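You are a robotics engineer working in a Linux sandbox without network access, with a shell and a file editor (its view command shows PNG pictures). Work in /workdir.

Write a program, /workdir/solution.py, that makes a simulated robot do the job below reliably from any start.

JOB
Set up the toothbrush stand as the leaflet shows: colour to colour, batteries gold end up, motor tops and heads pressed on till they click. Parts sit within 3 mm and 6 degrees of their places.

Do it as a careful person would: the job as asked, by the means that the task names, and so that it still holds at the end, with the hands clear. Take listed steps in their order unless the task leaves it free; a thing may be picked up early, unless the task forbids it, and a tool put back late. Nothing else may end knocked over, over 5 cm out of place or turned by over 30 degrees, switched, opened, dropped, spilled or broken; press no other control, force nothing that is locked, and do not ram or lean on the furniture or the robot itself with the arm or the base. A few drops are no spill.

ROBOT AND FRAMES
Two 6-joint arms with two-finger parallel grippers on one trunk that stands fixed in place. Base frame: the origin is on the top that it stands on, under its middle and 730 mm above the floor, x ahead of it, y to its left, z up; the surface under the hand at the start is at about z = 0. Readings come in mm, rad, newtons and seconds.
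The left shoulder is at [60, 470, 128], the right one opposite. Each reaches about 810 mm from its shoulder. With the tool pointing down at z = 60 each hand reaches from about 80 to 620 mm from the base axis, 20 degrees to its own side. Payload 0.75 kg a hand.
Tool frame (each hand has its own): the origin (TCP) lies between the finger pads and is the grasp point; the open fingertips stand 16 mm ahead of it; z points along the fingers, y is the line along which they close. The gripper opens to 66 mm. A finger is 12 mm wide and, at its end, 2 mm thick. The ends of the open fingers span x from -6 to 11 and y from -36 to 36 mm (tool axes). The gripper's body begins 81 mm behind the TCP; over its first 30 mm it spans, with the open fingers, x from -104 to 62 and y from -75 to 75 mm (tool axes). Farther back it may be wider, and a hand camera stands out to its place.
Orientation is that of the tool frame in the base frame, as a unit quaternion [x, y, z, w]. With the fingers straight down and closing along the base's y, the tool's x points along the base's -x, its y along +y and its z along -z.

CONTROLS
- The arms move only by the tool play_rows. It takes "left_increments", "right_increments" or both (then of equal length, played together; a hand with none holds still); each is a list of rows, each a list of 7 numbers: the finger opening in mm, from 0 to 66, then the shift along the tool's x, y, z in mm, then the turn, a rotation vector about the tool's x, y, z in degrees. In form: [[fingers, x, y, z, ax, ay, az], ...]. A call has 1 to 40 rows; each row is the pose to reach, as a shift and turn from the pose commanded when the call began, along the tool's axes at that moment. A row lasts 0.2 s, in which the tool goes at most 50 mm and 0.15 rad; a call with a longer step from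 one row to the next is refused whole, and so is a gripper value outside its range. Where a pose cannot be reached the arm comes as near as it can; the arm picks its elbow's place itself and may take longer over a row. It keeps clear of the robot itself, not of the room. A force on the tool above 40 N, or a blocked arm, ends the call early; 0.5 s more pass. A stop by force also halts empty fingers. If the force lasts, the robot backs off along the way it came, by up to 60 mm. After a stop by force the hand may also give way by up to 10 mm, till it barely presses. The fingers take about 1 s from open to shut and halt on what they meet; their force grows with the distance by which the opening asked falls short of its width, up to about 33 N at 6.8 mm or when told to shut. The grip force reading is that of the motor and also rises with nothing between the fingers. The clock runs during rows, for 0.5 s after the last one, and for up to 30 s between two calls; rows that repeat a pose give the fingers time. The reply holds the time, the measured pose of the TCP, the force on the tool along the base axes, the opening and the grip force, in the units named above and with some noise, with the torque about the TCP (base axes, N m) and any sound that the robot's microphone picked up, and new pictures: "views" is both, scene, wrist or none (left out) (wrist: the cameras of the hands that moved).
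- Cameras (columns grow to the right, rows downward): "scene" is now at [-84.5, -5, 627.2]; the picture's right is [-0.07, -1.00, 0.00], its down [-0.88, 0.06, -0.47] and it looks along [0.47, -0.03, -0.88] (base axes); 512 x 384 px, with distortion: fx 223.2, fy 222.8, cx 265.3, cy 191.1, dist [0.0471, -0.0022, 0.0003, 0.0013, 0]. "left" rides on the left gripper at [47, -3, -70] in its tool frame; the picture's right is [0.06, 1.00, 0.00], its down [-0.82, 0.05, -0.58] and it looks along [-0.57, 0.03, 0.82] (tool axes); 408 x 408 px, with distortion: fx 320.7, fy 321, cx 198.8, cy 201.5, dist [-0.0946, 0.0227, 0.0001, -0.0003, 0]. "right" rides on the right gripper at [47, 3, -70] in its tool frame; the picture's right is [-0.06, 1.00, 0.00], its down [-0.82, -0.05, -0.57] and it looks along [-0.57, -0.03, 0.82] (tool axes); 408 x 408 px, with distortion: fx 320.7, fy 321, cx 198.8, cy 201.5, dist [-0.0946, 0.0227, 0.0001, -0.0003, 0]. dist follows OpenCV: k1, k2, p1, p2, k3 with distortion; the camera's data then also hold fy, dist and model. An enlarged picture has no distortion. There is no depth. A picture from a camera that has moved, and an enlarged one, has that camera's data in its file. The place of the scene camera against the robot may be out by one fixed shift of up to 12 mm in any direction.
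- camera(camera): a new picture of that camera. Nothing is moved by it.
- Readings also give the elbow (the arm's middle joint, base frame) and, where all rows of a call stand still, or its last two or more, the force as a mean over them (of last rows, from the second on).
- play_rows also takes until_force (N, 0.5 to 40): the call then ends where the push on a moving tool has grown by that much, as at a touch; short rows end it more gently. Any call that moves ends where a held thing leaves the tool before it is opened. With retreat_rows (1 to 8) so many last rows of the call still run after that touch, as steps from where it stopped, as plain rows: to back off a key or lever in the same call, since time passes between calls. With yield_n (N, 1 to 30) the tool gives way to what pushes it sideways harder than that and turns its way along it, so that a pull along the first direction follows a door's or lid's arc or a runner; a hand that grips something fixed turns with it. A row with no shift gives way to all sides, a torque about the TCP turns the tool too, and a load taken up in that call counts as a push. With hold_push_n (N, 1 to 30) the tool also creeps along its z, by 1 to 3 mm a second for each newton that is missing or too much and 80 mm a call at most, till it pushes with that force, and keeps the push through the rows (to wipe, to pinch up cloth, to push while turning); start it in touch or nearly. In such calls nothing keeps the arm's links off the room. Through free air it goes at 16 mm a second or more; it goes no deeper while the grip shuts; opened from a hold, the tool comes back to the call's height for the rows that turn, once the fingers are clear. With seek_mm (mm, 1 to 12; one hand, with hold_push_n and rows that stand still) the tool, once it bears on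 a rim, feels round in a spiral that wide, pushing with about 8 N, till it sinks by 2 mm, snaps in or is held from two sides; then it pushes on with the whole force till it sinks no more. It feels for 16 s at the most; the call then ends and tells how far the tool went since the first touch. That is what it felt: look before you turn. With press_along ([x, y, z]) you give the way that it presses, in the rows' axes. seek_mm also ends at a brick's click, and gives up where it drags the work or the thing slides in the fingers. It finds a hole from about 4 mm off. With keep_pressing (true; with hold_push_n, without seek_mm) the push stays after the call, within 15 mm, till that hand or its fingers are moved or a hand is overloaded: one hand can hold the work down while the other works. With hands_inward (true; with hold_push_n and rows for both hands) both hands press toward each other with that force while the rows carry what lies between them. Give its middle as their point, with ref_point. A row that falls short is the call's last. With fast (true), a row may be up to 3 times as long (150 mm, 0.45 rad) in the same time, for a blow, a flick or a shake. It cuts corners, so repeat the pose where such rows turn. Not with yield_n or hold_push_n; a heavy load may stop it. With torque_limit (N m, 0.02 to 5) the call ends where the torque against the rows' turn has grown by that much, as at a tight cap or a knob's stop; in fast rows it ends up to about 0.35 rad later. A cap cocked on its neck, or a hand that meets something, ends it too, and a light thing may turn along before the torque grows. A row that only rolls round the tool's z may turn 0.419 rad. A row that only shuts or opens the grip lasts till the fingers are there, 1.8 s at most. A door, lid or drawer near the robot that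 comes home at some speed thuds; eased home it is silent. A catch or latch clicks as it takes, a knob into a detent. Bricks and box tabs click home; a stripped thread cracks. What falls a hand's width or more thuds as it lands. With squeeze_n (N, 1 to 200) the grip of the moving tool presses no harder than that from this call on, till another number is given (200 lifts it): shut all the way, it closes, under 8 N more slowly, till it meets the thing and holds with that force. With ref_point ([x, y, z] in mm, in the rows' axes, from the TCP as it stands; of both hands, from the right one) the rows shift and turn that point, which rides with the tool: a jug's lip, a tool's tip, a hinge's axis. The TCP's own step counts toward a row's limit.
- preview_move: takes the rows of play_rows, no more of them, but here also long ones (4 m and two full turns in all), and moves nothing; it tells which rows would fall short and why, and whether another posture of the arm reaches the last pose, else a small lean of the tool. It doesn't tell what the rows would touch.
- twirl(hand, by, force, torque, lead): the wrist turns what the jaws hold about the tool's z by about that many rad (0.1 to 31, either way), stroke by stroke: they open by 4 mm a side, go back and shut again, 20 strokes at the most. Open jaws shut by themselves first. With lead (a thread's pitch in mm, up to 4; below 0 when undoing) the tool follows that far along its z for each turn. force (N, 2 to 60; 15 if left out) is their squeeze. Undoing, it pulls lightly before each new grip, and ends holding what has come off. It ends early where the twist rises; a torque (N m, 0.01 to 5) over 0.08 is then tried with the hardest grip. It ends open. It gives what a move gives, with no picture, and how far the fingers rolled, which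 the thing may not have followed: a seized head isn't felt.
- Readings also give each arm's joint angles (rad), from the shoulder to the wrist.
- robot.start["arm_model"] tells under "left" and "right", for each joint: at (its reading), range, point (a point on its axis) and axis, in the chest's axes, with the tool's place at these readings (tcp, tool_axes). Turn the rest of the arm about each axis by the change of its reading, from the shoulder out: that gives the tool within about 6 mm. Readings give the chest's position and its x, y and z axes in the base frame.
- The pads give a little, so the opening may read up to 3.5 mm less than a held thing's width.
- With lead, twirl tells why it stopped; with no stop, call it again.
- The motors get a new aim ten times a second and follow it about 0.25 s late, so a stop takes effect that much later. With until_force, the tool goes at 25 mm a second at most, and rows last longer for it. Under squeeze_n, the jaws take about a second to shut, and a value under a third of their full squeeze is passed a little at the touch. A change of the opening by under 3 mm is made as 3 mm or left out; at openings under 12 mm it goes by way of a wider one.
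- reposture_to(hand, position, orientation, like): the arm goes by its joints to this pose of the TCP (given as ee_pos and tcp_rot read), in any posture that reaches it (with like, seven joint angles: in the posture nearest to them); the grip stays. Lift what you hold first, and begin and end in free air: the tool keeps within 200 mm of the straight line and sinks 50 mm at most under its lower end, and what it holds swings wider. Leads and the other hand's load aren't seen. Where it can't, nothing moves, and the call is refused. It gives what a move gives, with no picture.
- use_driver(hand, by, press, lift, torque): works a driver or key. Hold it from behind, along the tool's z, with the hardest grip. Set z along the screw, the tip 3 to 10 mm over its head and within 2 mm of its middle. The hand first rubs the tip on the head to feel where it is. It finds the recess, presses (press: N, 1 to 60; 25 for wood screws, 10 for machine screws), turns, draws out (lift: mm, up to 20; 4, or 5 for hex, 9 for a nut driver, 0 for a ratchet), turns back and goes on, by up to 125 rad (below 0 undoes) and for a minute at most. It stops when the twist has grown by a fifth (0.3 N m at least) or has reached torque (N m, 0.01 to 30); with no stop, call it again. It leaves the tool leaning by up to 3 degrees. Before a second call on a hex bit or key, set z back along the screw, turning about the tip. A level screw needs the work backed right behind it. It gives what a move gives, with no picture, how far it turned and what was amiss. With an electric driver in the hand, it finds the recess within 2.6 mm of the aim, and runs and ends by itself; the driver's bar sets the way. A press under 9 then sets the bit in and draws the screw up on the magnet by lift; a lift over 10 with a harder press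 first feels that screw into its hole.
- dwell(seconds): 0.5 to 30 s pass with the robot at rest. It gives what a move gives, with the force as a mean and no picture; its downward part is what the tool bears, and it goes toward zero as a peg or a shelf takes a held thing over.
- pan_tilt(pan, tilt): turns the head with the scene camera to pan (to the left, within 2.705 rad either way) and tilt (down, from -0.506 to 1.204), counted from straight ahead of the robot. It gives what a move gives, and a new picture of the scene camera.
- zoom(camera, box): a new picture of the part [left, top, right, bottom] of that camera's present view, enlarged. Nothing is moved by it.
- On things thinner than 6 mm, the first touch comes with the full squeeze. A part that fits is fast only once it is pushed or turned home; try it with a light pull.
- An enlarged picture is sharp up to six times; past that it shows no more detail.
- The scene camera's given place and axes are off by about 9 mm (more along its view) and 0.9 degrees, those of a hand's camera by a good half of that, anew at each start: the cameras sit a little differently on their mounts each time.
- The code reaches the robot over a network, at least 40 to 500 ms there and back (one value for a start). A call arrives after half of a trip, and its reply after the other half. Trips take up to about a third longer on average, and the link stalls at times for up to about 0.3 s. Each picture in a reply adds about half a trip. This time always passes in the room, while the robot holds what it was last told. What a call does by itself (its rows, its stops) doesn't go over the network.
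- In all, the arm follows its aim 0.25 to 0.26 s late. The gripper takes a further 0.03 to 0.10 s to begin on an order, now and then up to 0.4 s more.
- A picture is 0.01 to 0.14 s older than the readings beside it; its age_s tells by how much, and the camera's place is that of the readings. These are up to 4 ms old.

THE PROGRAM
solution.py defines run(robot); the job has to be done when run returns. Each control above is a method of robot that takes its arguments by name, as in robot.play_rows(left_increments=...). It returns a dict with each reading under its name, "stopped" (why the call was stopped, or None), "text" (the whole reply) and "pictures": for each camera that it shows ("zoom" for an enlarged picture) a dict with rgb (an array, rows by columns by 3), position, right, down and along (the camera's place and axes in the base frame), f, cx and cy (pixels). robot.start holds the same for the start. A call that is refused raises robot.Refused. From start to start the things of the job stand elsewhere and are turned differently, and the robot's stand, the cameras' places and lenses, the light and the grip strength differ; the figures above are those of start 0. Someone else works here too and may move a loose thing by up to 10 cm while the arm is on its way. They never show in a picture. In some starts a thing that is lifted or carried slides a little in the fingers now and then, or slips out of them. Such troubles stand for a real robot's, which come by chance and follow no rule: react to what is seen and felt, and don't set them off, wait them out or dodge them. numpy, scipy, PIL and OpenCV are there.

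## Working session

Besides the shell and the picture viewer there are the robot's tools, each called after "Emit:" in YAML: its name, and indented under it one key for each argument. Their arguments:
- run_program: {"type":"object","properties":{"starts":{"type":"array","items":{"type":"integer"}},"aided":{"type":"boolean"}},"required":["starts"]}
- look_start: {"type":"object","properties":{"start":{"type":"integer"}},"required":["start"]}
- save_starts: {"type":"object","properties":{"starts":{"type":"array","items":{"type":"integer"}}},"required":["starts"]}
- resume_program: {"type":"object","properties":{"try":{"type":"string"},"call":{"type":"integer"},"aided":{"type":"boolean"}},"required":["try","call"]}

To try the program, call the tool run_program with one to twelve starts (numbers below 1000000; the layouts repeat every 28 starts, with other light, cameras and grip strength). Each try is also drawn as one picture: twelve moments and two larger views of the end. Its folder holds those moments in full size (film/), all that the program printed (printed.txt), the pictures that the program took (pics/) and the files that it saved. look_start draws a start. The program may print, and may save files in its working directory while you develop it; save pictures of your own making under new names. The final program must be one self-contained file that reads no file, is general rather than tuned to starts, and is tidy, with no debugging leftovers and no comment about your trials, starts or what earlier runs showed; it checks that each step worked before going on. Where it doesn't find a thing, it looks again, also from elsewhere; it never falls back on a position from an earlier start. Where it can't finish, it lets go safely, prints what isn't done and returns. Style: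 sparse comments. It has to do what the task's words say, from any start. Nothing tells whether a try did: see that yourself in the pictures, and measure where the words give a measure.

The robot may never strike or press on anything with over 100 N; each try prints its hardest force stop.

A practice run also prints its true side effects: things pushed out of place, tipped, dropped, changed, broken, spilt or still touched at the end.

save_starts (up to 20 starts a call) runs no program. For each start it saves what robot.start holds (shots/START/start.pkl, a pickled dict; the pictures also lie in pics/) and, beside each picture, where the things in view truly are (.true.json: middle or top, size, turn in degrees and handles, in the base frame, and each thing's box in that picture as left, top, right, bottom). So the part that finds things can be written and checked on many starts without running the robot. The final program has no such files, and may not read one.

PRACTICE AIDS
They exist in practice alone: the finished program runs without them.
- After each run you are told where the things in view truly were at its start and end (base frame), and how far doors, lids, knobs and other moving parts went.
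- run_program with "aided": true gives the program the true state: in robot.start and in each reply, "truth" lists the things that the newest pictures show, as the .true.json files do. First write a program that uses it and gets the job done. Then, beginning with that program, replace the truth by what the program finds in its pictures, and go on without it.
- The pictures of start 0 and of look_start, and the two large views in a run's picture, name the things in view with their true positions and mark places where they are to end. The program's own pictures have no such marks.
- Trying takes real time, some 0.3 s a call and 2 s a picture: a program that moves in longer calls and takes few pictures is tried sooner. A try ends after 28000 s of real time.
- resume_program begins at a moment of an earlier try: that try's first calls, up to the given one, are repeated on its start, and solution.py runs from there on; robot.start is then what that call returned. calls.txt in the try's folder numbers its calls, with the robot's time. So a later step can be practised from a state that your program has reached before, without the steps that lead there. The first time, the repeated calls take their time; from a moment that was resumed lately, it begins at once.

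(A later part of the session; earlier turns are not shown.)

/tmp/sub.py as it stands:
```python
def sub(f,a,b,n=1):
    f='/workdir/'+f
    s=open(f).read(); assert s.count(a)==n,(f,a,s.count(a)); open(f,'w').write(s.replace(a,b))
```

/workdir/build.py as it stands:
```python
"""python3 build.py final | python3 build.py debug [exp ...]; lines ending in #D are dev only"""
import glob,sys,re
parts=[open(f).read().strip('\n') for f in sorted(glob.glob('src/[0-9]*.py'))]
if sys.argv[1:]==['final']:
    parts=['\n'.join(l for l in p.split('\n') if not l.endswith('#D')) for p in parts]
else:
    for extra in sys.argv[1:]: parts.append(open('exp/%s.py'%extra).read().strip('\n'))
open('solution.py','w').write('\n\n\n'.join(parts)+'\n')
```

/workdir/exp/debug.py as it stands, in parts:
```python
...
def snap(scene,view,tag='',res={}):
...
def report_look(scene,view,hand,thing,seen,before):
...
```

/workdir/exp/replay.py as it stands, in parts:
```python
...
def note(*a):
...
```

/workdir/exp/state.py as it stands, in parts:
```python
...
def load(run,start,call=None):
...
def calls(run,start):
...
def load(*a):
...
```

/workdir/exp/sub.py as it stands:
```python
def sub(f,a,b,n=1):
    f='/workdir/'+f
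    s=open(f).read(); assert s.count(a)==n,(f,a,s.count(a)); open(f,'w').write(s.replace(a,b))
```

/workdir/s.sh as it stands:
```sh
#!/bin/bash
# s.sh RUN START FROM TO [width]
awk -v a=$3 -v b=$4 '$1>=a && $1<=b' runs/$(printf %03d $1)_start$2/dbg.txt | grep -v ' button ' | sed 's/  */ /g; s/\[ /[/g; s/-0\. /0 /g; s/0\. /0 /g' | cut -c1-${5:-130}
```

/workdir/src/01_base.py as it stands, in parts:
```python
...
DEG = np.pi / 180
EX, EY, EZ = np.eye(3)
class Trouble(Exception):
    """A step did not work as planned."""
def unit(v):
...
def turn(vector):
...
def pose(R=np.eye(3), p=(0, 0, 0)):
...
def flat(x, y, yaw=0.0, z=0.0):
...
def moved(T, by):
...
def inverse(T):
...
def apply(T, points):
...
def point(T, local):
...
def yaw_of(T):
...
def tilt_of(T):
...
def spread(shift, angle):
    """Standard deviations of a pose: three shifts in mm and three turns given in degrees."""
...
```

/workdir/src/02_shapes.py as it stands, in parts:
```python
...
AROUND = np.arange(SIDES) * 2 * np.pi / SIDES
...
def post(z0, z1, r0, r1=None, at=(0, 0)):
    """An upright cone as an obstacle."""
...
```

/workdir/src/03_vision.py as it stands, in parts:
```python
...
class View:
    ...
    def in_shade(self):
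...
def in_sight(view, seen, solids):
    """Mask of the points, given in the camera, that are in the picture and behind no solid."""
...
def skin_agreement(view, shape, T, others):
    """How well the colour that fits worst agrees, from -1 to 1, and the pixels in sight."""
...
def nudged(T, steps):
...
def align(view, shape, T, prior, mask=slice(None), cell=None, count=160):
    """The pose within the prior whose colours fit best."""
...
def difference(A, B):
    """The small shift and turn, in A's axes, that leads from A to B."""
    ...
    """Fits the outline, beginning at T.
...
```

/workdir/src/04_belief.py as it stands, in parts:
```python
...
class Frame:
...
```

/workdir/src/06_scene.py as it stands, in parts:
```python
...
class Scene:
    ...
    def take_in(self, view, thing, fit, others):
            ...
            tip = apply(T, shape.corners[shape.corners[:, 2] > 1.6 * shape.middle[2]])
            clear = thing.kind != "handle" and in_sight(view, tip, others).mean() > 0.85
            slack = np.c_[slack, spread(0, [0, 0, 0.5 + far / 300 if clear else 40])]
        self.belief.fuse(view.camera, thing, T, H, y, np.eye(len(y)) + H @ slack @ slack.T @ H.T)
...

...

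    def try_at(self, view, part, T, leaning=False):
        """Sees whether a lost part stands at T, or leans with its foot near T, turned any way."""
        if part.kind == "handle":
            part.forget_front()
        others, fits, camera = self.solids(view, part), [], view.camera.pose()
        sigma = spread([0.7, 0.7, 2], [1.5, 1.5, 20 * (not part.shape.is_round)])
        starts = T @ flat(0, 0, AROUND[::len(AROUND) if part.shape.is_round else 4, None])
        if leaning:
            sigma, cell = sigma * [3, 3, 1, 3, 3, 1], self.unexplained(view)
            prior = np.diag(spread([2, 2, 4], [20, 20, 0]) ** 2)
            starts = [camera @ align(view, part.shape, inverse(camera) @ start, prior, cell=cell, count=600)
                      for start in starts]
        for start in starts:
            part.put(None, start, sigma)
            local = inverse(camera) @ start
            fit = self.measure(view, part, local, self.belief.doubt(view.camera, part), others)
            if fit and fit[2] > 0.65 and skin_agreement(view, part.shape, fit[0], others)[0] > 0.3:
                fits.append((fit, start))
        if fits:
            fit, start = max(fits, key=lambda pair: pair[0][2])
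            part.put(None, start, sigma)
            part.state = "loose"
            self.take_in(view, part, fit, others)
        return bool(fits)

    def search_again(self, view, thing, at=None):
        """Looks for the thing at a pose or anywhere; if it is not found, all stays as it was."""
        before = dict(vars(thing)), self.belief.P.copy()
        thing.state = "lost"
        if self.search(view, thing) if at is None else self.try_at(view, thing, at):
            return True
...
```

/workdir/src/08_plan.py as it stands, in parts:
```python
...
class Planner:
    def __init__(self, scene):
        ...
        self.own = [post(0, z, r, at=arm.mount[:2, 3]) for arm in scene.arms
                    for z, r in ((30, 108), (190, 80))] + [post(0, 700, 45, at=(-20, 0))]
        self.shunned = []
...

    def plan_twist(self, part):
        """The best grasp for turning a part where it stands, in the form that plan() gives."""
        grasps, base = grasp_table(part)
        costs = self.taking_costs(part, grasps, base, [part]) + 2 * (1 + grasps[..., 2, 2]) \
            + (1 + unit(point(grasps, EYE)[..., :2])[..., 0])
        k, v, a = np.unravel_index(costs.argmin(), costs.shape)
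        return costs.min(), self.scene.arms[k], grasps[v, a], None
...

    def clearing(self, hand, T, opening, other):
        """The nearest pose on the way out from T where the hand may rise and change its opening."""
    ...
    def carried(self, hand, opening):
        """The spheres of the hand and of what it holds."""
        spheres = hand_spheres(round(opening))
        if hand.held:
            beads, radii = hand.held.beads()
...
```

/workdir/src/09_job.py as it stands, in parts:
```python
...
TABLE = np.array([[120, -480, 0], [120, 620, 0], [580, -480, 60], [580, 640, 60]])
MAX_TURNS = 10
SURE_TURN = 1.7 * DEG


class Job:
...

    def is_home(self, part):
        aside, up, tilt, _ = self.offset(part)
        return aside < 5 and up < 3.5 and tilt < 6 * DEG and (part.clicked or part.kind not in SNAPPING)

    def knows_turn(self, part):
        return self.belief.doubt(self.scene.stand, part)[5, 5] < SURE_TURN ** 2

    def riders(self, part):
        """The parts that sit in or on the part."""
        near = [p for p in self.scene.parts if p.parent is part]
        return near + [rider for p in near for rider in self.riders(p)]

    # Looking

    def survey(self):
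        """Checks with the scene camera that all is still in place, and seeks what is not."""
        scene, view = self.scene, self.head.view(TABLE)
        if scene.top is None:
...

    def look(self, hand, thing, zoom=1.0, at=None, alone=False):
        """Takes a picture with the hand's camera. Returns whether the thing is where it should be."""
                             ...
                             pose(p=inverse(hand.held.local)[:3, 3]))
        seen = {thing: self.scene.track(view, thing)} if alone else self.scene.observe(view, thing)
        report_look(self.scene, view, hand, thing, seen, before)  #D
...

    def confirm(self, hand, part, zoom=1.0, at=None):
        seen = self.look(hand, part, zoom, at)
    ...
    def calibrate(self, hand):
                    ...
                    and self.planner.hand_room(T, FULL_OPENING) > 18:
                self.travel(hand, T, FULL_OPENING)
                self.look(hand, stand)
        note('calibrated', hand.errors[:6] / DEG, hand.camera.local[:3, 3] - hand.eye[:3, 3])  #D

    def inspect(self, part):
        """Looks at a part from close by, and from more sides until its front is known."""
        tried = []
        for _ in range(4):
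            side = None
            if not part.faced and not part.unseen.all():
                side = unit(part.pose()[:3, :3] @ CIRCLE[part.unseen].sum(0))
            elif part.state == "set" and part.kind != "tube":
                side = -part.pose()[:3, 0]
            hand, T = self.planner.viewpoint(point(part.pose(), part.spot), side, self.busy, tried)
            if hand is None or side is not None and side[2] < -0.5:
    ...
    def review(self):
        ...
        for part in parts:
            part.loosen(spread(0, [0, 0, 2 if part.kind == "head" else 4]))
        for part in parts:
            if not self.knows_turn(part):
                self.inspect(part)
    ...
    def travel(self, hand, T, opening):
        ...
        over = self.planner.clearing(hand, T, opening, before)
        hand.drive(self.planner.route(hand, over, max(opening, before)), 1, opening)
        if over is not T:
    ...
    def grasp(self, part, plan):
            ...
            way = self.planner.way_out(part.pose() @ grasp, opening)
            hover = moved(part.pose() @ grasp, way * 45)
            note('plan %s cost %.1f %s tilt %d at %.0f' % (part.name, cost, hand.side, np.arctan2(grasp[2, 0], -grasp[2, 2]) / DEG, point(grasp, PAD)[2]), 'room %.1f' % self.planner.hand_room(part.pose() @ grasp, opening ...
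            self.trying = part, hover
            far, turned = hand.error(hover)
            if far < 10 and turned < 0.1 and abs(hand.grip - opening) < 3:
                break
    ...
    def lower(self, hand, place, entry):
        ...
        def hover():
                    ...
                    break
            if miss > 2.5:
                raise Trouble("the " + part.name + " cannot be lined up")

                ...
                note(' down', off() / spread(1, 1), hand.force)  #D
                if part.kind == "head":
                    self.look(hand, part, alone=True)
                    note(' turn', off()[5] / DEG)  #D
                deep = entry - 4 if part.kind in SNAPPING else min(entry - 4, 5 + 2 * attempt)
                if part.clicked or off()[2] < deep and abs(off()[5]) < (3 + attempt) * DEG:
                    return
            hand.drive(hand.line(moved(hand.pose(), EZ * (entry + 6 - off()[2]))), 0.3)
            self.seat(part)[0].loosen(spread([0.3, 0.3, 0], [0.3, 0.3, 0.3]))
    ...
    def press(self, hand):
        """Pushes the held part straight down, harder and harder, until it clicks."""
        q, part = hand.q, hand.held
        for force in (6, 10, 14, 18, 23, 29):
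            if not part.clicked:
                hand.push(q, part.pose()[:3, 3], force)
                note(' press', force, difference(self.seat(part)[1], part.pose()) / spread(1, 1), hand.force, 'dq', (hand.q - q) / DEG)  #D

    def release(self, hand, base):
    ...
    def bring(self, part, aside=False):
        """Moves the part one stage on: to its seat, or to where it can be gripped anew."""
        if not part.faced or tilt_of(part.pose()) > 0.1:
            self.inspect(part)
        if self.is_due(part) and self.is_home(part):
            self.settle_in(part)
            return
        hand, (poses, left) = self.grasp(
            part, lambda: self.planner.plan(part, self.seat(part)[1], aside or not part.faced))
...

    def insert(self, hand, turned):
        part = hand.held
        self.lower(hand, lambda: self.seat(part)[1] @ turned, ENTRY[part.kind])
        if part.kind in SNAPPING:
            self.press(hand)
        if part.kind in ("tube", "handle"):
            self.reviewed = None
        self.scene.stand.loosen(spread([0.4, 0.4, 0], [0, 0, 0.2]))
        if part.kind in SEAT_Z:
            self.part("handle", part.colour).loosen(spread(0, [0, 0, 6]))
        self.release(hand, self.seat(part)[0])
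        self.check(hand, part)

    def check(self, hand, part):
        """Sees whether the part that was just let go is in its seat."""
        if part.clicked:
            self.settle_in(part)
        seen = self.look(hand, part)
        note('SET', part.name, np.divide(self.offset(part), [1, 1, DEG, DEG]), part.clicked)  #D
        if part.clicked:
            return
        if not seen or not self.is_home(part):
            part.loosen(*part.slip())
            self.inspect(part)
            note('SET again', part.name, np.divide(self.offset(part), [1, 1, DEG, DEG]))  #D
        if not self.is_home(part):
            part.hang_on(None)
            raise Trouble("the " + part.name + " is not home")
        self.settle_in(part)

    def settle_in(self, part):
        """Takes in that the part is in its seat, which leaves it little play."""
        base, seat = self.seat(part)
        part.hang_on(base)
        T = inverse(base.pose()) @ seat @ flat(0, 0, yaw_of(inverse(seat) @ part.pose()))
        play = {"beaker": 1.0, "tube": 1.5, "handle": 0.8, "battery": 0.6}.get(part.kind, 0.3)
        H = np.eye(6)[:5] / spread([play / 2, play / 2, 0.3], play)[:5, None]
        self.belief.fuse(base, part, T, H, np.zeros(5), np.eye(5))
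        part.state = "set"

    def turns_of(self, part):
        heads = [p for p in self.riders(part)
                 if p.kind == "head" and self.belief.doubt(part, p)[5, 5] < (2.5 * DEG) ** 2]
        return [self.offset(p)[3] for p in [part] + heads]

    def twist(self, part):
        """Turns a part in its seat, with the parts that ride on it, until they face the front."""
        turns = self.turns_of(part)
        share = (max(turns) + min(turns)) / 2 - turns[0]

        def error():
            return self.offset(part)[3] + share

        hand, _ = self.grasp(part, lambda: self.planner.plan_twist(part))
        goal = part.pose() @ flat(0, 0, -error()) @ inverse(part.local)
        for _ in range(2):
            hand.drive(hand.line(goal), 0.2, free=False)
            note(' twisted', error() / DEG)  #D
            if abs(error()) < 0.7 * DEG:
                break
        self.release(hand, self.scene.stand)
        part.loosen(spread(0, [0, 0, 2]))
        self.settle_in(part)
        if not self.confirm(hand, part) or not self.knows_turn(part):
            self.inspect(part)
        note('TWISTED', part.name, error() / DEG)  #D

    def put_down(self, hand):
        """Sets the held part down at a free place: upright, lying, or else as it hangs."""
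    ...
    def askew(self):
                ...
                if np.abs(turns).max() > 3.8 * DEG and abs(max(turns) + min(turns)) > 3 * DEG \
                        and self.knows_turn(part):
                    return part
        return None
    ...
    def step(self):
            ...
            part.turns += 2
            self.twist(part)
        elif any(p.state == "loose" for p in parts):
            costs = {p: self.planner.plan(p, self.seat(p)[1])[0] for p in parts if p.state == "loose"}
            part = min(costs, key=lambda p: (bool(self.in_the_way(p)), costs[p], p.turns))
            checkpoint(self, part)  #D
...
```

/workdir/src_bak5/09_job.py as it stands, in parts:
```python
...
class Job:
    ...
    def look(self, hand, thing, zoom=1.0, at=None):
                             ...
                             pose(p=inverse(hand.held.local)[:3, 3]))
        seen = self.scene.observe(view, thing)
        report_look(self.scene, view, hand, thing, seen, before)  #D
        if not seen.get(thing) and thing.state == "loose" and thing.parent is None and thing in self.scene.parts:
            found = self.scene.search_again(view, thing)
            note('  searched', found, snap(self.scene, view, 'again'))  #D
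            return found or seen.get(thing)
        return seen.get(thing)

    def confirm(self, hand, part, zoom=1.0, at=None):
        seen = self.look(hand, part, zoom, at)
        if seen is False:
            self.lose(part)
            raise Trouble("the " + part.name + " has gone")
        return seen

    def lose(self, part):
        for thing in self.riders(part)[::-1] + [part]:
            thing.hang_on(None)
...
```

```bash
cd /workdir && cat > /tmp/ed.py <<'E'
exec(open('exp/sub.py').read())
F='src/06_scene.py'
s=open(F).read()
a=s.index('    def try_at(self'); b=s.index('    def search_again(self')
s=s[:a]+'''    def try_at(self, view, part, T, leaning=False):
        """Sees whether a lost part stands at T, or leans with its foot near T, turned any way."""
        if part.kind == "handle":
            part.forget_front()
        shape, others, camera = part.shape, self.solids(view, part), view.camera.pose()
        sigma = spread([0.7, 0.7, 2], [1.5, 1.5, 20 * (not shape.is_round)])
        starts = T @ flat(0, 0, AROUND[::len(AROUND) if shape.is_round else 3, None])
        if leaning:
            sigma, cell = sigma * [3, 3, 1, 3, 3, 1], self.unexplained(view)
            prior = np.diag(spread([2, 2, 4], [20, 20, 0]) ** 2)
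            starts = [camera @ align(view, shape, start, prior, cell=cell, count=600)
                      for start in inverse(camera) @ starts]

        def judge(start):
            part.put(None, start, sigma)
            prior = self.belief.doubt(view.camera, part)
            fit = self.measure(view, part, inverse(camera) @ start, prior, others)
            good = fit and fit[2] > 0.65 and skin_agreement(view, shape, fit[0], others)[0] > 0.3
            return fit[2] if good else 0, start, fit

        merit, start, fit = max(map(judge, starts), key=lambda verdict: verdict[0])
        if not merit:
            return False
        part.put(None, start @ flat(0, 0, yaw_of(inverse(start) @ camera @ fit[0])), sigma)
        prior, expected = self.belief.doubt(view.camera, part), inverse(camera) @ part.pose()
        part.state = "loose"
        self.take_in(view, part, fit_edges(view, shape, expected, prior, fit[0], others, 3) or fit, others)
        return True

'''+s[b:]
open(F,'w').write(s)
sub(F,'''            clear = thing.kind != "handle" and in_sight(view, tip, others).mean() > 0.85
''','''            clear = thing.kind != "handle" and in_sight(view, tip, others).mean() > 0.85 \\
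                and (far > 135 or not isinstance(thing.parent, Thing))
''')
F='src/08_plan.py'
sub(F,'''    def plan_twist(self, part):
        """The best grasp for turning a part where it stands, in the form that plan() gives."""
        grasps, base = grasp_table(part)
        costs = self.taking_costs(part, grasps, base, [part]) + 2 * (1 + grasps[..., 2, 2]) \\
            + (1 + unit(point(grasps, EYE)[..., :2])[..., 0])
''','''    def plan_twist(self, part, stroke):
        """The best grasp for turning a part where it stands, in the form that plan() gives."""
        grasps, base = grasp_table(part)
        after = self.tool_costs(part.pose() @ stroke @ grasps, opening_for(part, grasps), [part], base)
        costs = self.taking_costs(part, grasps, base, [part]) + 0.2 * after
        if part.kind == "head":
            costs += insertion_cost(part, grasps)
        else:
            costs += 3 + 2 * grasps[..., 2, 2] + unit(point(grasps, EYE)[..., :2])[..., 0]
''')
F='src/09_job.py'
sub(F,'''MAX_TURNS = 10
SURE_TURN = 1.7 * DEG
''','''MAX_TURNS = 12
SURE_TURN = {"handle": 1.7 * DEG, "tube": 1.0 * DEG, "head": 0.8 * DEG}
''')
sub(F,'''    def is_home(self, part):
        aside, up, tilt, _ = self.offset(part)
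        return aside < 5 and up < 3.5 and tilt < 6 * DEG and (part.clicked or part.kind not in SNAPPING)

    def knows_turn(self, part):
        return self.belief.doubt(self.scene.stand, part)[5, 5] < SURE_TURN ** 2
''','''    def is_home(self, part):
        aside, up, tilt, _ = self.offset(part)
        return aside < 5 and up < 3.5 and tilt < 6 * DEG and (part.clicked or part.kind not in SNAPPING)

    def is_perched(self, part):
        """Whether the part is a head that sits on its shaft and waits to be pressed on."""
        if part.kind != "head" or part.state != "loose" or not part.parent:
            return False
        aside, up, tilt, _ = self.offset(part)
        return aside < 4 and up < 11 and tilt < 8 * DEG

    def knows_turn(self, part, within=None):
        if part.kind not in SYMMETRY:
            return True
        doubt = np.sqrt(self.belief.doubt(self.scene.stand, part)[5, 5])
        return part.faced and doubt < (within or SURE_TURN[part.kind])
''')
sub(F,'''zoom=1.0, at=None, alone=False):''','''zoom=1.0, at=None):''')
s=open(F).read()
a=s.index('        seen = {thing: self.scene.track(view, thing)} if alone'); b=s.index('    def confirm(self')
s=s[:a]+'''        seen = self.scene.observe(view, thing)
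        if seen.get(thing) is None and thing.state in ("loose", "set"):
            seen[thing] = self.scene.track(view.in_shade(), thing)
        report_look(self.scene, view, hand, thing, seen, before)  #D
        if thing.kind == "tube" and not thing.faced and self.scene.search_again(view, thing, self.seat(thing)[1]):
            note('  searched seat', np.divide(self.offset(thing), [1, 1, DEG, DEG]))  #D
            thing.faced = True
            if self.is_home(thing):
                self.settle_in(thing)
            return True
        astray = seen.get(thing) is False or seen.get(thing) is None and zoom == 1
        if astray and thing in self.scene.parts and not thing.parent and self.scene.search_again(view, thing):
            note('  searched', True, snap(self.scene, view, 'again'))  #D
            return True
        return seen.get(thing)

'''+s[b:]
open(F,'w').write(s)
sub(F,'''            elif part.state == "set" and part.kind != "tube":
''','''            elif part.parent and part.kind in ("handle", "head"):
''')
sub(F,'''                return
            self.travel(hand, T, FULL_OPENING)
            tried.append(T)
            if self.confirm(hand, part) and part.faced and (part.state != "set" or self.knows_turn(part)):
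                return
''','''                break
            self.travel(hand, T, FULL_OPENING)
            tried.append(T)
            if self.confirm(hand, part) and (self.knows_turn(part) if part.parent else part.faced):
                break
        part.faced |= part.kind != "handle"

    @staticmethod
    def doubt_turn(part, degrees):
        """The part may have turned; a tube or a head, by any angle."""
        part.loosen(spread(0, [0, 0, degrees]))
        if part.kind != "handle":
            part.forget_front()
''')
sub(F,'''            part.loosen(spread(0, [0, 0, 2 if part.kind == "head" else 4]))
        for part in parts:
''','''            self.doubt_turn(part, 2 if part.kind == "head" else 4)
        for part in parts:
''')
sub(F,'''                if part.kind == "head":
                    self.look(hand, part, alone=True)
                    note(' turn', off()[5] / DEG)  #D
                deep = entry - 4 if part.kind in SNAPPING else min(entry - 4, 5 + 2 * attempt)
                if part.clicked or off()[2] < deep and abs(off()[5]) < (3 + attempt) * DEG:
                    return
''','''                deep = entry - 4 if part.kind in SNAPPING else min(entry - 4, 5 + 2 * attempt)
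                if part.clicked or off()[2] < deep:
                    return
''')
sub(F,'''        q, part = hand.q, hand.held
        for force in (6, 10, 14, 18, 23, 29):
            if not part.clicked:
                hand.push(q, part.pose()[:3, 3], force)
                note(' press', force, difference(self.seat(part)[1], part.pose()) / spread(1, 1), hand.force, 'dq', (hand.q - q) / DEG)  #D
''','''        start, part = hand.pose(), hand.held
        for force in (6, 10, 14, 18, 23, 28):
            if not part.clicked:
                sunk = max(start[2, 3] - hand.pose()[2, 3], 0)
                hand.push(hand.solve(moved(start, -EZ * sunk)), part.pose()[:3, 3], force)
                note(' press', force, difference(self.seat(part)[1], part.pose()) / spread(1, 1), hand.force)  #D
''')
sub(F,'''        if not part.faced or tilt_of(part.pose()) > 0.1:
            self.inspect(part)
        if self.is_due(part) and self.is_home(part):
            self.settle_in(part)
            return
''','''        if not part.faced or tilt_of(part.pose()) > 0.1 or self.is_perched(part) and not self.knows_turn(part):
            self.inspect(part)
        if self.is_due(part) and self.is_home(part):
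            self.settle_in(part)
            return
        if self.is_perched(part):
            self.fasten(part)
            return
''')
s=open(F).read()
a=s.index('    def insert(self'); b=s.index('    def settle_in(self')
s=s[:a]+'''    def insert(self, hand, turned):
        """Puts the held part in its seat. A head is only perched there, to be checked first."""
        part = hand.held
        self.lower(hand, lambda: self.seat(part)[1] @ turned, ENTRY[part.kind])
        if part.kind == "top":
            self.press(hand)
        if part.kind in ("tube", "handle"):
            self.reviewed = None
        self.leave(hand, part.kind == "head")

    def fasten(self, head):
        """Turns a perched head to the front and, unless that was a wide turn, presses it on."""
        error = self.offset(head)[3]
        hand = self.twist(head, error)
        wide = abs(error) > 12 * DEG
        if not wide:
            self.press(hand)
        self.leave(hand, wide)

    def leave(self, hand, perched=False):
        """Lets the held part go in its seat, and sees whether it is there."""
        part = hand.held
        self.scene.stand.loosen(spread([0.4, 0.4, 0], [0, 0, 0.2]))
        if part.kind in SEAT_Z:
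            self.part("handle", part.colour).loosen(spread(0, [0, 0, 6]))
        self.release(hand, self.seat(part)[0])
        if part.clicked:
            self.settle_in(part)
        seen = self.look(hand, part)
        note('SET', part.name, np.divide(self.offset(part), [1, 1, DEG, DEG]), part.clicked)  #D
        if part.clicked:
            return
        if not seen or not (self.is_home(part) or self.is_perched(part)):
            part.loosen(*part.slip())
            self.inspect(part)
            note('SET again', part.name, np.divide(self.offset(part), [1, 1, DEG, DEG]))  #D
        if perched and self.is_perched(part):
            self.doubt_turn(part, 6)
            self.inspect(part)
            note('PERCHED', part.name, np.divide(self.offset(part), [1, 1, DEG, DEG]))  #D
        elif self.is_home(part):
            self.settle_in(part)
        else:
            part.hang_on(None)
            raise Trouble("the " + part.name + " is not home")

'''+s[b:]
a=s.index('    def turns_of(self'); b=s.index('    def put_down(self')
s=s[:a]+'''    def turns_of(self, part):
        """How a part and the head that is fixed on it are turned from the front."""
        heads = [p for p in self.riders(part) if p.kind == "head" and p.state == "set"
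                 and self.belief.doubt(part, p)[5, 5] < (2.5 * DEG) ** 2]
        return [self.offset(p)[3] for p in [part] + heads]

    def twist(self, part, error):
        """Grips a part in its seat and turns it back by the error, or by as much as one stroke allows."""
        stroke = flat(0, 0, -np.clip(error, -40 * DEG, 40 * DEG))
        hand, _ = self.grasp(part, lambda: self.planner.plan_twist(part, stroke))
        goal = part.pose() @ stroke
        for _ in range(3):
            if abs(difference(goal, part.pose())[5]) > 0.7 * DEG:
                hand.drive(hand.line(goal @ inverse(part.local)), 0.2, free=False)
                note(' twisted', difference(goal, part.pose()) / spread(1, 1))  #D
        return hand

    def straighten(self, part):
        """Turns a part on the stand, with the parts that ride on it, to face the front."""
        turns = self.turns_of(part)
        hand = self.twist(part, (max(turns) + min(turns)) / 2)
        self.release(hand, self.scene.stand)
        self.settle_in(part)
        self.doubt_turn(part, 2)
        self.inspect(part)
        note('TWISTED', part.name, np.array(turns) / DEG, np.array(self.turns_of(part)) / DEG)  #D

'''+s[b:]
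open(F,'w').write(s)
sub(F,'''                        and self.knows_turn(part):
''','''                        and self.knows_turn(part, 1.7 * DEG):
''')
sub(F,'''            self.twist(part)
        elif any(p.state == "loose" for p in parts):
            costs = {p: self.planner.plan(p, self.seat(p)[1])[0] for p in parts if p.state == "loose"}
''','''            self.straighten(part)
        elif any(p.state == "loose" for p in parts):
            costs = {p: 0 for p in parts if self.is_perched(p)} \\
                or {p: self.planner.plan(p, self.seat(p)[1])[0] for p in parts if p.state == "loose"}
''')
E
python3 /tmp/ed.py; python3 /tmp/t2.py; python3 build.py debug e8;  ./s.sh 22 10 180 190 120; ./s.sh 22 10 650 728 120 | grep -v '  v[0-9].*True d .0' | head -60
```

```text
020_start12/l118 [-3.3 -2.8 -2.7] [ 65.5  14.9 214. ]
020_start12/l158 [-2.6 -3.3 -2.4] [-66.1 -15.2 213.4]
020_start6/l151 [18.  20.6 20.6] [ 99.3  46.7 187.9]
020_start6/l205 [1.3 2.9 3.3] [ 99.6  50.6 181.4]
020_start8/l183 [42.4 -8.8 -8.8] [-51.3 -24.7 211.3]
020_start8/l184 [ 42.2 -11.1 -11.1] [ -37.3 -106.6  180.4]
020_start8/l185 [42.6 -9.5 -9.5] [  24.3 -108.5  187.4]
020_start8/l186 [42.5 -9.6 -9.7] [ 83.1  68.3 188.4]
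020_start8/l246 [2.9 2.4 2.8] [-91.7 -46.5 187.8]
020_start9/l172 [-3.9 -4.1 -4. ] [-66.6  -1.9 211.4]
021_start15/l212 [4.1 4.7 4.9] [-103.1  -52.6  194.9]
021_start17/l131 [-3.8 -3.8 -3.8] [-120.5   56.3  219.5]
022_start11/l225 [-0.9  1.1  1.3] [-93.9 -59.6 198.2]
[12.1  4.4  4.4]
182 v58 True d [0.1 -0.1 -3. 0 0.9 0.2] cam 4.3 n5
182 plan red handle cost 7.4 left tilt 59 at 68 room 5.2
184 v59 True d [0.1 -0.1 -0.1 -0.1 0.2 0.2] cam 0.5 n6
185 TROUBLE out of reach
651 v209 True d [0 0.1 0 -0.1 -0.2 -0.5] cam 1.0 n5
651 hover [-1. 2.4 18.5 0.1 -0.1 -0.5]
653 v210 True d [0 -0.1 0 0.4 -0.1 -0.3] cam 0.2 n5
653 hover [-1.6 0.3 17.9 0 0.2 -0.4]
655 v211 True d [0 0 0 -0.1 -0.1 -0.1] cam 0.2 n5
655 hover [0.3 2.7 20 -0.2 -0.1 0 ]
657 v212 True d [0 0 0 0.2 0 -0.1] cam 0.2 n4
657 hover [-0.2 2.4 16.8 0.1 0 0 ]
659 v213 True d [0 0 0 0.1 0 -0.1] cam 0.2 n5
659 hover [-1.3 -0.3 17.5 -0.5 0.3 -0.2]
661 v214 True d [0 0 0 -0.1 0 0 ] cam 0.1 n5
661 hover [0.1 2.3 19.3 0.1 -0.1 -0.1]
662 entered [1.3 2. 14.2 0.8 -0.5 0 ] [4.4 9.7 5.8]
665 v215 True d [0 0 0 -0.2 0 0 ] cam 0.4 n5
665 hover [0.8 3.1 20.4 -0.1 -0.2 -0.1]
667 v216 True d [0 -0.1 0 0.2 0 0 ] cam 0.2 n4
667 hover [-0.5 2.3 16.9 0.1 0 0 ]
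669 v217 True d [0 0 0 0.1 0 -0.1] cam 0.4 n5
669 hover [-1.1 0.7 20.4 -0.2 0.1 0.1]
671 v218 True d [0 0.1 0 -0.3 0 0 ] cam 0.1 n5
671 hover [0.1 2.2 21.8 0 -0.2 -0.1]
673 v219 True d [0 0 0 0 0 0.] cam 0.2 n5
673 hover [0.2 1.9 19.8 0 -0.2 -0.2]
675 v220 True d [0 0 -0.1 -0.1 0 0 ] cam 0.2 n5
675 hover [-1.3 2.3 20.1 0.1 0.3 0 ]
675 TROUBLE the yellow head cannot be lined up
677 v221 True d [0 0 0 0.2 0.2 0.2] cam 0.7 n6
679 v222 True d [0.1 -0.1 0 0.3 0.1 0.3] cam 2.5 n2
681 v223 True d [0 0 -0.2 0.1 0.1 0 ] cam 0.0 n1
681 hover [-0.8 2.2 7.3 0.5 0.2 -0.3]
683 v224 True d [0 0.1 -0.1 -0.2 0 0 ] cam 0.0 n1
683 hover [1. 0 3.5 -0.4 -0.3 -0.1]
684 entered [-0.3 0.6 -1.6 -0.1 0.1 -0.2] [-0.4 1.1 2.8]
687 v225 True d [0 3.2 -1.2 -1.7 -0.6 13.8] cam 4.5 n2
700 survey 226 missing []
700 ===== yellow head 1550s
700 plan yellow head cost 1.2 left tilt 0 at 10 room 7.9
703 v227 True d [0 -0.5 -0.1 0.3 -0.5 0.4] cam 1.2 n2
703 plan yellow head cost 1.2 left tilt 0 at 10 room 7.2
705 v228 True d [0.3 -0.5 -0.1 0.4 0.1 0.1] cam 1.0 n1
709 v229 True d [0.3 -0.2 0 0.3 0.1 0 ] cam 0.5 n1
709 at grasp [0.2 -1. 1. 0 -0.2 0.2]
710 closed 11.4 want 11.8 30.0
712 v230 True d [0.3 -0.7 0 1.4 0.3 0.6] cam 0.0 n1
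712 goes to 0 [242.8 12.9 138.4] left 0.0
714 v231 True d [-0.1 0.1 0.1 -0.1 0 -0.5] cam 0.7 n5
716 v232 True d [0 0.1 0 -0.2 -0.1 -0.6] cam 0.6 n5
716 hover [0.4 0.1 18.4 -0.1 -0.3 -0.8]
717 entered [0.5 -0.8 9.3 -0.2 -0.1 -0.3] [-0.2 1.3 3.1]
718 down [0.8 -2.4 3.7 -0.8 -0.2 -0.1] [5.3 -9.6 12.1]
719 v233 True d [0.1 -0.2 0.2 0.4 0.1 -0.4] cam 0.0 n1
719 turn -0.6721514401578003
720 press 6 [0.9 -2.8 3.2 -0.6 -0.2 -0.5] [2.1 -6.7 11.9] dq [0 0 0.1 0 -0.2 -0.2]
721 press 10 [0.4 -1.7 2.6 -0.4 0 -0.6] [0.2 -2.4 12. ] dq [0.1 0 0.2 -0.1 -0.1 0 ]
722 SOUND heard snap
722 press 14 [0.3 -1.4 -1.6 0.3 0.1 -0.4] [1.7 -4. 15.6] dq [0 0.5 0.2 0 0.1 -0.2]
725 v234 True d [0 0.4 1.6 0.7 0.4 -2.9] cam 1.6 n9
725 SET yellow head [0.2 0.2 0.6 -3.2] True
725 ===== red head 1595s
725 plan red head cost 2.8 right tilt -15 at 11 room 6.5
```

```bash
cd /workdir && python3 - <<'E'
exec(open('/workdir/exp/state.py').read())
np.set_printoptions(precision=2,suppress=True,linewidth=200)
c=calls(22,10)
for n in (185,726,727):
    t=c[n][2]['text'].split('\n'); print(n,c[n][0],[ (k,len(v)) for k,v in c[n][1].items()],[l for l in t if any(w in l for w in ('stopped','reach','heard','touch','joint angles','ee_pos','contact'))])
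n=727; side='right'
r=c[n-1][2]; print(np.array(c[n][1]['right_increments'])[10:20])
E
./s.sh 22 10 727 745 140
```

```text
185 play_rows [('left_increments', 5)] ['left_ee_pos: [244.8, 449.1, 36.8]', 'left_contact_force: [0.9, 2.7, 5.5]', 'left_joint angles: [-0.471, -0.204, 0.0, 2.646, 0.648, 1.014, -2.388]', "left hand out of reach, approached as far as the arm can: row 2 (row 2: the arm would meet the robot's body; short by 8.0 mm and 0.0 rad)", 'right_ee_pos: [235.1, -473.5, 264.4]', 'right_contact_force: [-0.5, 0.6, -1.1]', 'right_joint angles: [-0.037, -0.572, 0.0, 1.97, 0.016, 1.785, 0.002]']
726 play_rows [('left_increments', 20)] ['left_ee_pos: [256.7, 454.2, 274.1]', 'left_contact_force: [4.6, -0.5, 5.6]', 'left_joint angles: [-0.014, -0.546, 0.0, 1.925, 0.094, 1.728, 0.021]', 'right_ee_pos: [239.7, -471.6, 267.1]', 'right_contact_force: [0.3, -0.1, 1.1]', 'right_joint angles: [-0.024, -0.553, 0.0, 1.95, 0.014, 1.789, 0.007]']
727 play_rows [('right_increments', 15)] ['left_ee_pos: [256.3, 454.3, 273.6]', 'left_contact_force: [-1.1, -1.1, -0.8]', 'left_joint angles: [-0.014, -0.548, 0.0, 1.927, 0.094, 1.728, 0.021]', 'right_ee_pos: [205.5, -372.1, 89.7]', 'right_contact_force: [-5.0, -0.5, 4.3]', 'right_joint angles: [0.307, -0.654, 0.0, 2.642, 0.295, 1.021, -1.023]', 'stopped in row 15 (right hand): the force on the tool passed its limit at 47 N (the readings are from after the stop); the commanded pose is now the measured one']
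[[ 36.    21.68  81.68 161.18  -9.58  -9.17 -58.76]
 [ 36.    29.79  86.87 178.07 -10.05 -10.49 -64.37]
 [ 36.    39.    90.88 195.06 -10.32 -11.86 -69.97]
 [ 36.    41.97  91.82 200.17 -10.36 -12.27 -71.65]
 [ 36.    41.97  91.82 200.17 -10.36 -12.27 -71.65]]
727 STOPPED stopped in row 15 (right hand): the force on the tool passed its limit at 47 N (the readings are from after the stop); the comma
727 TROUBLE stopped in row 15 (right hand): the force on the tool passed its limit at 47 N (the readings are from after the stop); the comma
742 survey 235 missing []
742 ===== red head 1615s
742 plan red head cost 4.0 right tilt -15 at 11 room 6.5
745 v236 True d [0.3 3.1 3.7 0 -0.2 -0.1] cam 3.6 n3
745 plan red head cost 3.8 right tilt -15 at 11 room 7.0
```

```bash
cd /workdir && python3 - <<'E'
exec(open('/workdir/exp/state.py').read())
np.set_printoptions(precision=1,suppress=True,linewidth=200)
j=load(22,10,725); c=calls(22,10); h=j.hands[1]; p=j.part('head','red')
rows=np.array(c[727][1]['right_increments']); T0=h.pose()
T=T0@pose(turn(rows[:,4:]*DEG),rows[:,1:4])
print('head',p.pose()[:3,3]); print(T[-5:,:3,3])
TT=np.vstack([nudged(a,np.linspace(0,1,4)[:,None]*difference(a,b)) for a,b in zip(T[-6:-1],T[-5:])])
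for o in (36,66): print(o,j.planner.hand_room(TT,o)); print('  without head',j.planner.hand_room(TT,o,[p]))
E
```

```text
head [ 205.8 -364.4    7.9]
[[ 229.3 -389.8  108.7]
 [ 221.3 -384.7   91.8]
 [ 212.1 -380.7   74.7]
 [ 209.2 -379.8   69.6]
 [ 209.2 -379.8   69.6]]
36 [20.  20.  20.  20.  20.  14.3  8.3  2.5  2.5 -0.5 -1.2 -1.1 -1.1  0.   1.1  2.3  2.3  2.3  2.3  2.3]
  without head [20.  20.  20.  20.  20.  20.  20.  20.  20.  20.  17.9 14.6 14.6 13.5 12.4 11.4 11.4 11.4 11.4 11.4]
66 [20.  20.  20.  19.1 19.1 13.5  7.8  4.   4.   6.2  9.7 13.1 13.1 13.5 12.4 11.4 11.4 11.4 11.4 11.4]
  without head [20.  20.  20.  20.  20.  20.  20.  20.  20.  20.  17.9 14.6 14.6 13.5 12.4 11.4 11.4 11.4 11.4 11.4]
```

```bash
cd /workdir && cat > /tmp/t.py <<'E'
exec(open('/workdir/exp/state.py').read())
np.set_printoptions(precision=1,suppress=True,linewidth=200)
import re
for d in sorted(glob.glob('runs/02[012]_start*')):
  run,start=int(d[5:8]),int(d[14:])
  ns=[int(l.split()[0]) for l in open(d+'/dbg.txt') if 'out of reach' in l]
  if not ns: continue
  c=calls(run,start)
  for n in ns:
    j=load(run,start,n); side=list(c[n][1])[0].split('_')[0]; h=j.hands[side=='right']; h.read(c[n][2]); T=h.pose()
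    S=hand_spheres(36); P=apply(T,S[:,:3])
    g=[block_distance(b,P)-S[:,3] for b in j.planner.own]
    k=np.argmin([x.min() for x in g])
    print(run,start,n,side,re.search(r'\((row.*?)\)',c[n][2]['text']).group(1)[7:50],'q',h.q,'tcp',T[:3,3],'wrist',point(T,-EZ*HAND),'own',np.array([x.min() for x in g]),S[g[k].argmin()])
E
python3 /tmp/t.py; sed -n 1,128p src/05_arm.py | grep -n -A22 'def solids'
```

```text
20 10 229 left the arm would meet the robot's body; short  q [ 0.7 -0.1  2.6 -0.7  1.2  2.6] tcp [228.3 465.8  42.1] wrist [230.7 597.4 192.3] own [ 31.9  19.7 828.3 854.4 463.3] [-20. -60. -90.  17.]
20 10 249 left the arm would meet the robot's body; short  q [ 0.7 -0.1  2.6 -0.7  1.2 -0.5] tcp [226.9 475.5  42. ] wrist [230.9 607.  192.2] own [ 32.9  24.3 832.5 860.5 466.9] [ 16.  60. -90.  17.]
20 8 493 right  the arm would meet the robot's body; short q [ 1.7  0.9  1.  -1.1  0.7  1.2] tcp [136.  219.4 101.9] wrist [ 25.1  87.1 202.3] own [144.3 157.9 440.  436.3  10.8] [   0.    0. -200.   42.]
21 14 406 right the arm would meet the robot's body; short  q [ 1.6 -0.4  2.7 -0.7  0.5 -2.3] tcp [ 129.9 -230.9   62.7] wrist [  57.3 -311.4  230.4] own [576.3 592.3  60.6  13.  183.2] [ -88.    9. -122.   20.]
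22 10 185 left the arm would meet the robot's body; short  q [ 0.5 -0.2  2.6 -0.6  1.   2.4] tcp [227.4 450.6  34.1] wrist [229.2 553.2 205.4] own [ 28.   11.7 799.  814.6 427.5] [-20. -60. -90.  17.]
22 10 207 left the arm would meet the robot's body; short  q [ 0.5 -0.2  2.6 -0.6  1.  -0.7] tcp [230.6 460.8  33.1] wrist [234.8 563.3 204.4] own [ 32.2  18.1 819.9 847.5 456.7] [ 16.  60. -90.  17.]
22 10 223 left  the arm would meet the robot's body; short q [ 0.6 -0.   2.6 -0.8  1.2  2.6] tcp [230.7 428.1  50. ] wrist [237.9 581.  178.2] own [ 34.9  18.7 789.9 817.8 429.7] [-20. -60. -90.  17.]
22 14 370 right the arm would meet the robot's body; short  q [ 1.6 -0.4  2.7 -0.7  0.6 -2.3] tcp [ 134.5 -232.2   58.6] wrist [  59.8 -307.3  227.8] own [575.7 591.3  59.1  14.6 181.8] [ -88.    9. -122.   20.]
124:    def solids(self, camera):
125-        """What there may be of this arm in a camera's view, with poses in the camera."""
126-        frames = inverse(camera.pose()) @ self.parent.pose() @ links(self.q + self.offset())
127-        limbs = [] if camera is self.camera else [(shape, frames[k]) for k, shape in LIMBS.items()]
128-        return limbs + [(fingers_shape(round(self.opening, 1)), frames[6])]
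```

```bash
cd /workdir && cat > /tmp/ed.py <<'E'
exec(open('exp/sub.py').read())
F='src/08_plan.py'
sub(F,'''((30, 108), (190, 80))] + [post(0, 700, 45, at=(-20, 0))]''','''((30, 108), (190, 102))] + [post(0, 700, 58, at=(-20, 0))]''')
sub(F,'''        """The spheres of the hand and of what it holds."""
        spheres = hand_spheres(round(opening))
''','''        """The spheres of the hand, as it is and at another opening, and of what it holds."""
        spheres = np.unique(np.vstack([hand_spheres(round(width)) for width in (hand.opening, opening)]), axis=0)
''')
sub(F,'''    def clearing(self, hand, T, opening, other):''','''    def hover(self, hand, T, way, opening):
        """The pose on the way to the grasp T for a first look, before the fingers are round anything."""
        tools = moved(T, way * np.arange(45, 95, 15)[:, None])
        merit = self.hand_room(tools, opening).clip(None, 11) - np.arange(len(tools))
        return tools[np.argmax(merit - 30 * np.isinf(self.posture_cost(hand, tools, 0)))]

    def clearing(self, hand, T, opening, other):''')
F='src/09_job.py'
sub(F,'''self.planner.route(hand, over, max(opening, before))''','''self.planner.route(hand, over, opening)''')
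sub(F,'''            hover = moved(part.pose() @ grasp, way * 45)
''','''            hover = self.planner.hover(hand, part.pose() @ grasp, way, opening)
''')
sub(F,'''            self.trying = part, hover
''','''            self.trying = part, hover
            note('   hover at %.0f' % np.linalg.norm(difference(hover, part.pose() @ grasp)[:3]))  #D
''')
sub(F,'''            if miss > 2.5:
''','''            if miss > 4:
''')
E
python3 /tmp/ed.py; cat exp/t_route.py; python3 build.py debug e8
```

```text
exec(open('/workdir/exp/state.py').read())
import sys,copy
def put(hand,T): hand.set_reading(hand.mount@links(np.clip(hand.solve(T),LOW,HIGH))[-1])
def fake(hand):
    def drive(path,speed=1,grip=None,free=True):
        hand.set_reading(hand.mount@links(path[-1])[-1]); hand.moves+=1
        if grip is not None: hand.opening=hand.grip=float(grip)
    hand.drive=drive; hand.moves=0
run=int(sys.argv[1]); start=int(sys.argv[2]); n=f=0; extra=0
for call in (0,200,400,600,2000):
    job=load(run,start,call)
    for h in job.hands: fake(h)
    for part in [p for p in job.scene.parts if p.state in('loose','set')][call//200%2::2]:
        keep=part.parent,part.local,part.state
        if part.state=='set' and (part.kind not in('handle','tube')): continue
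        if part.kind=='battery' and not part.colour: part.colour='red'
        stage='plan'
        try:
            cost,hand,grasp,onward=job.planner.plan_twist(part) if part.state=='set' else job.planner.plan(part,job.seat(part)[1],True)
            if np.isinf(cost): print(start,call,part.name,'no grasp'); continue
            n+=1; opening=opening_for(part,grasp); T=part.pose()@grasp
            stage='hover'; m=hand.moves; job.travel(hand,moved(T,job.planner.way_out(T,opening)*45),opening); extra+=hand.moves-m-1
            if part.state=='set': continue
            put(hand,T); hand.opening=float(grasp_width(part,grasp)); job.hold(hand,part); put(hand,moved(T,EZ*40))
            poses,left=onward; stage='choose'; k=job.choose(hand,poses,left); stage='carry %s'%poses[k][:3,3]
            job.travel(hand,poses[k]@pose(p=EZ*0)@inverse(part.local)+np.outer([0,0,25,0],[0,0,0,1]),hand.opening)
        except Trouble as t:
            f+=1; print(start,call,part.name,stage,t,hand.pose()[:3,3].round(),hand.q); put(hand,hand.park)
        part.parent,part.local,part.state=keep; hand.held=None; hand.opening=66.
print(start,'cases',n,'failed',f,'extra legs',extra)
```

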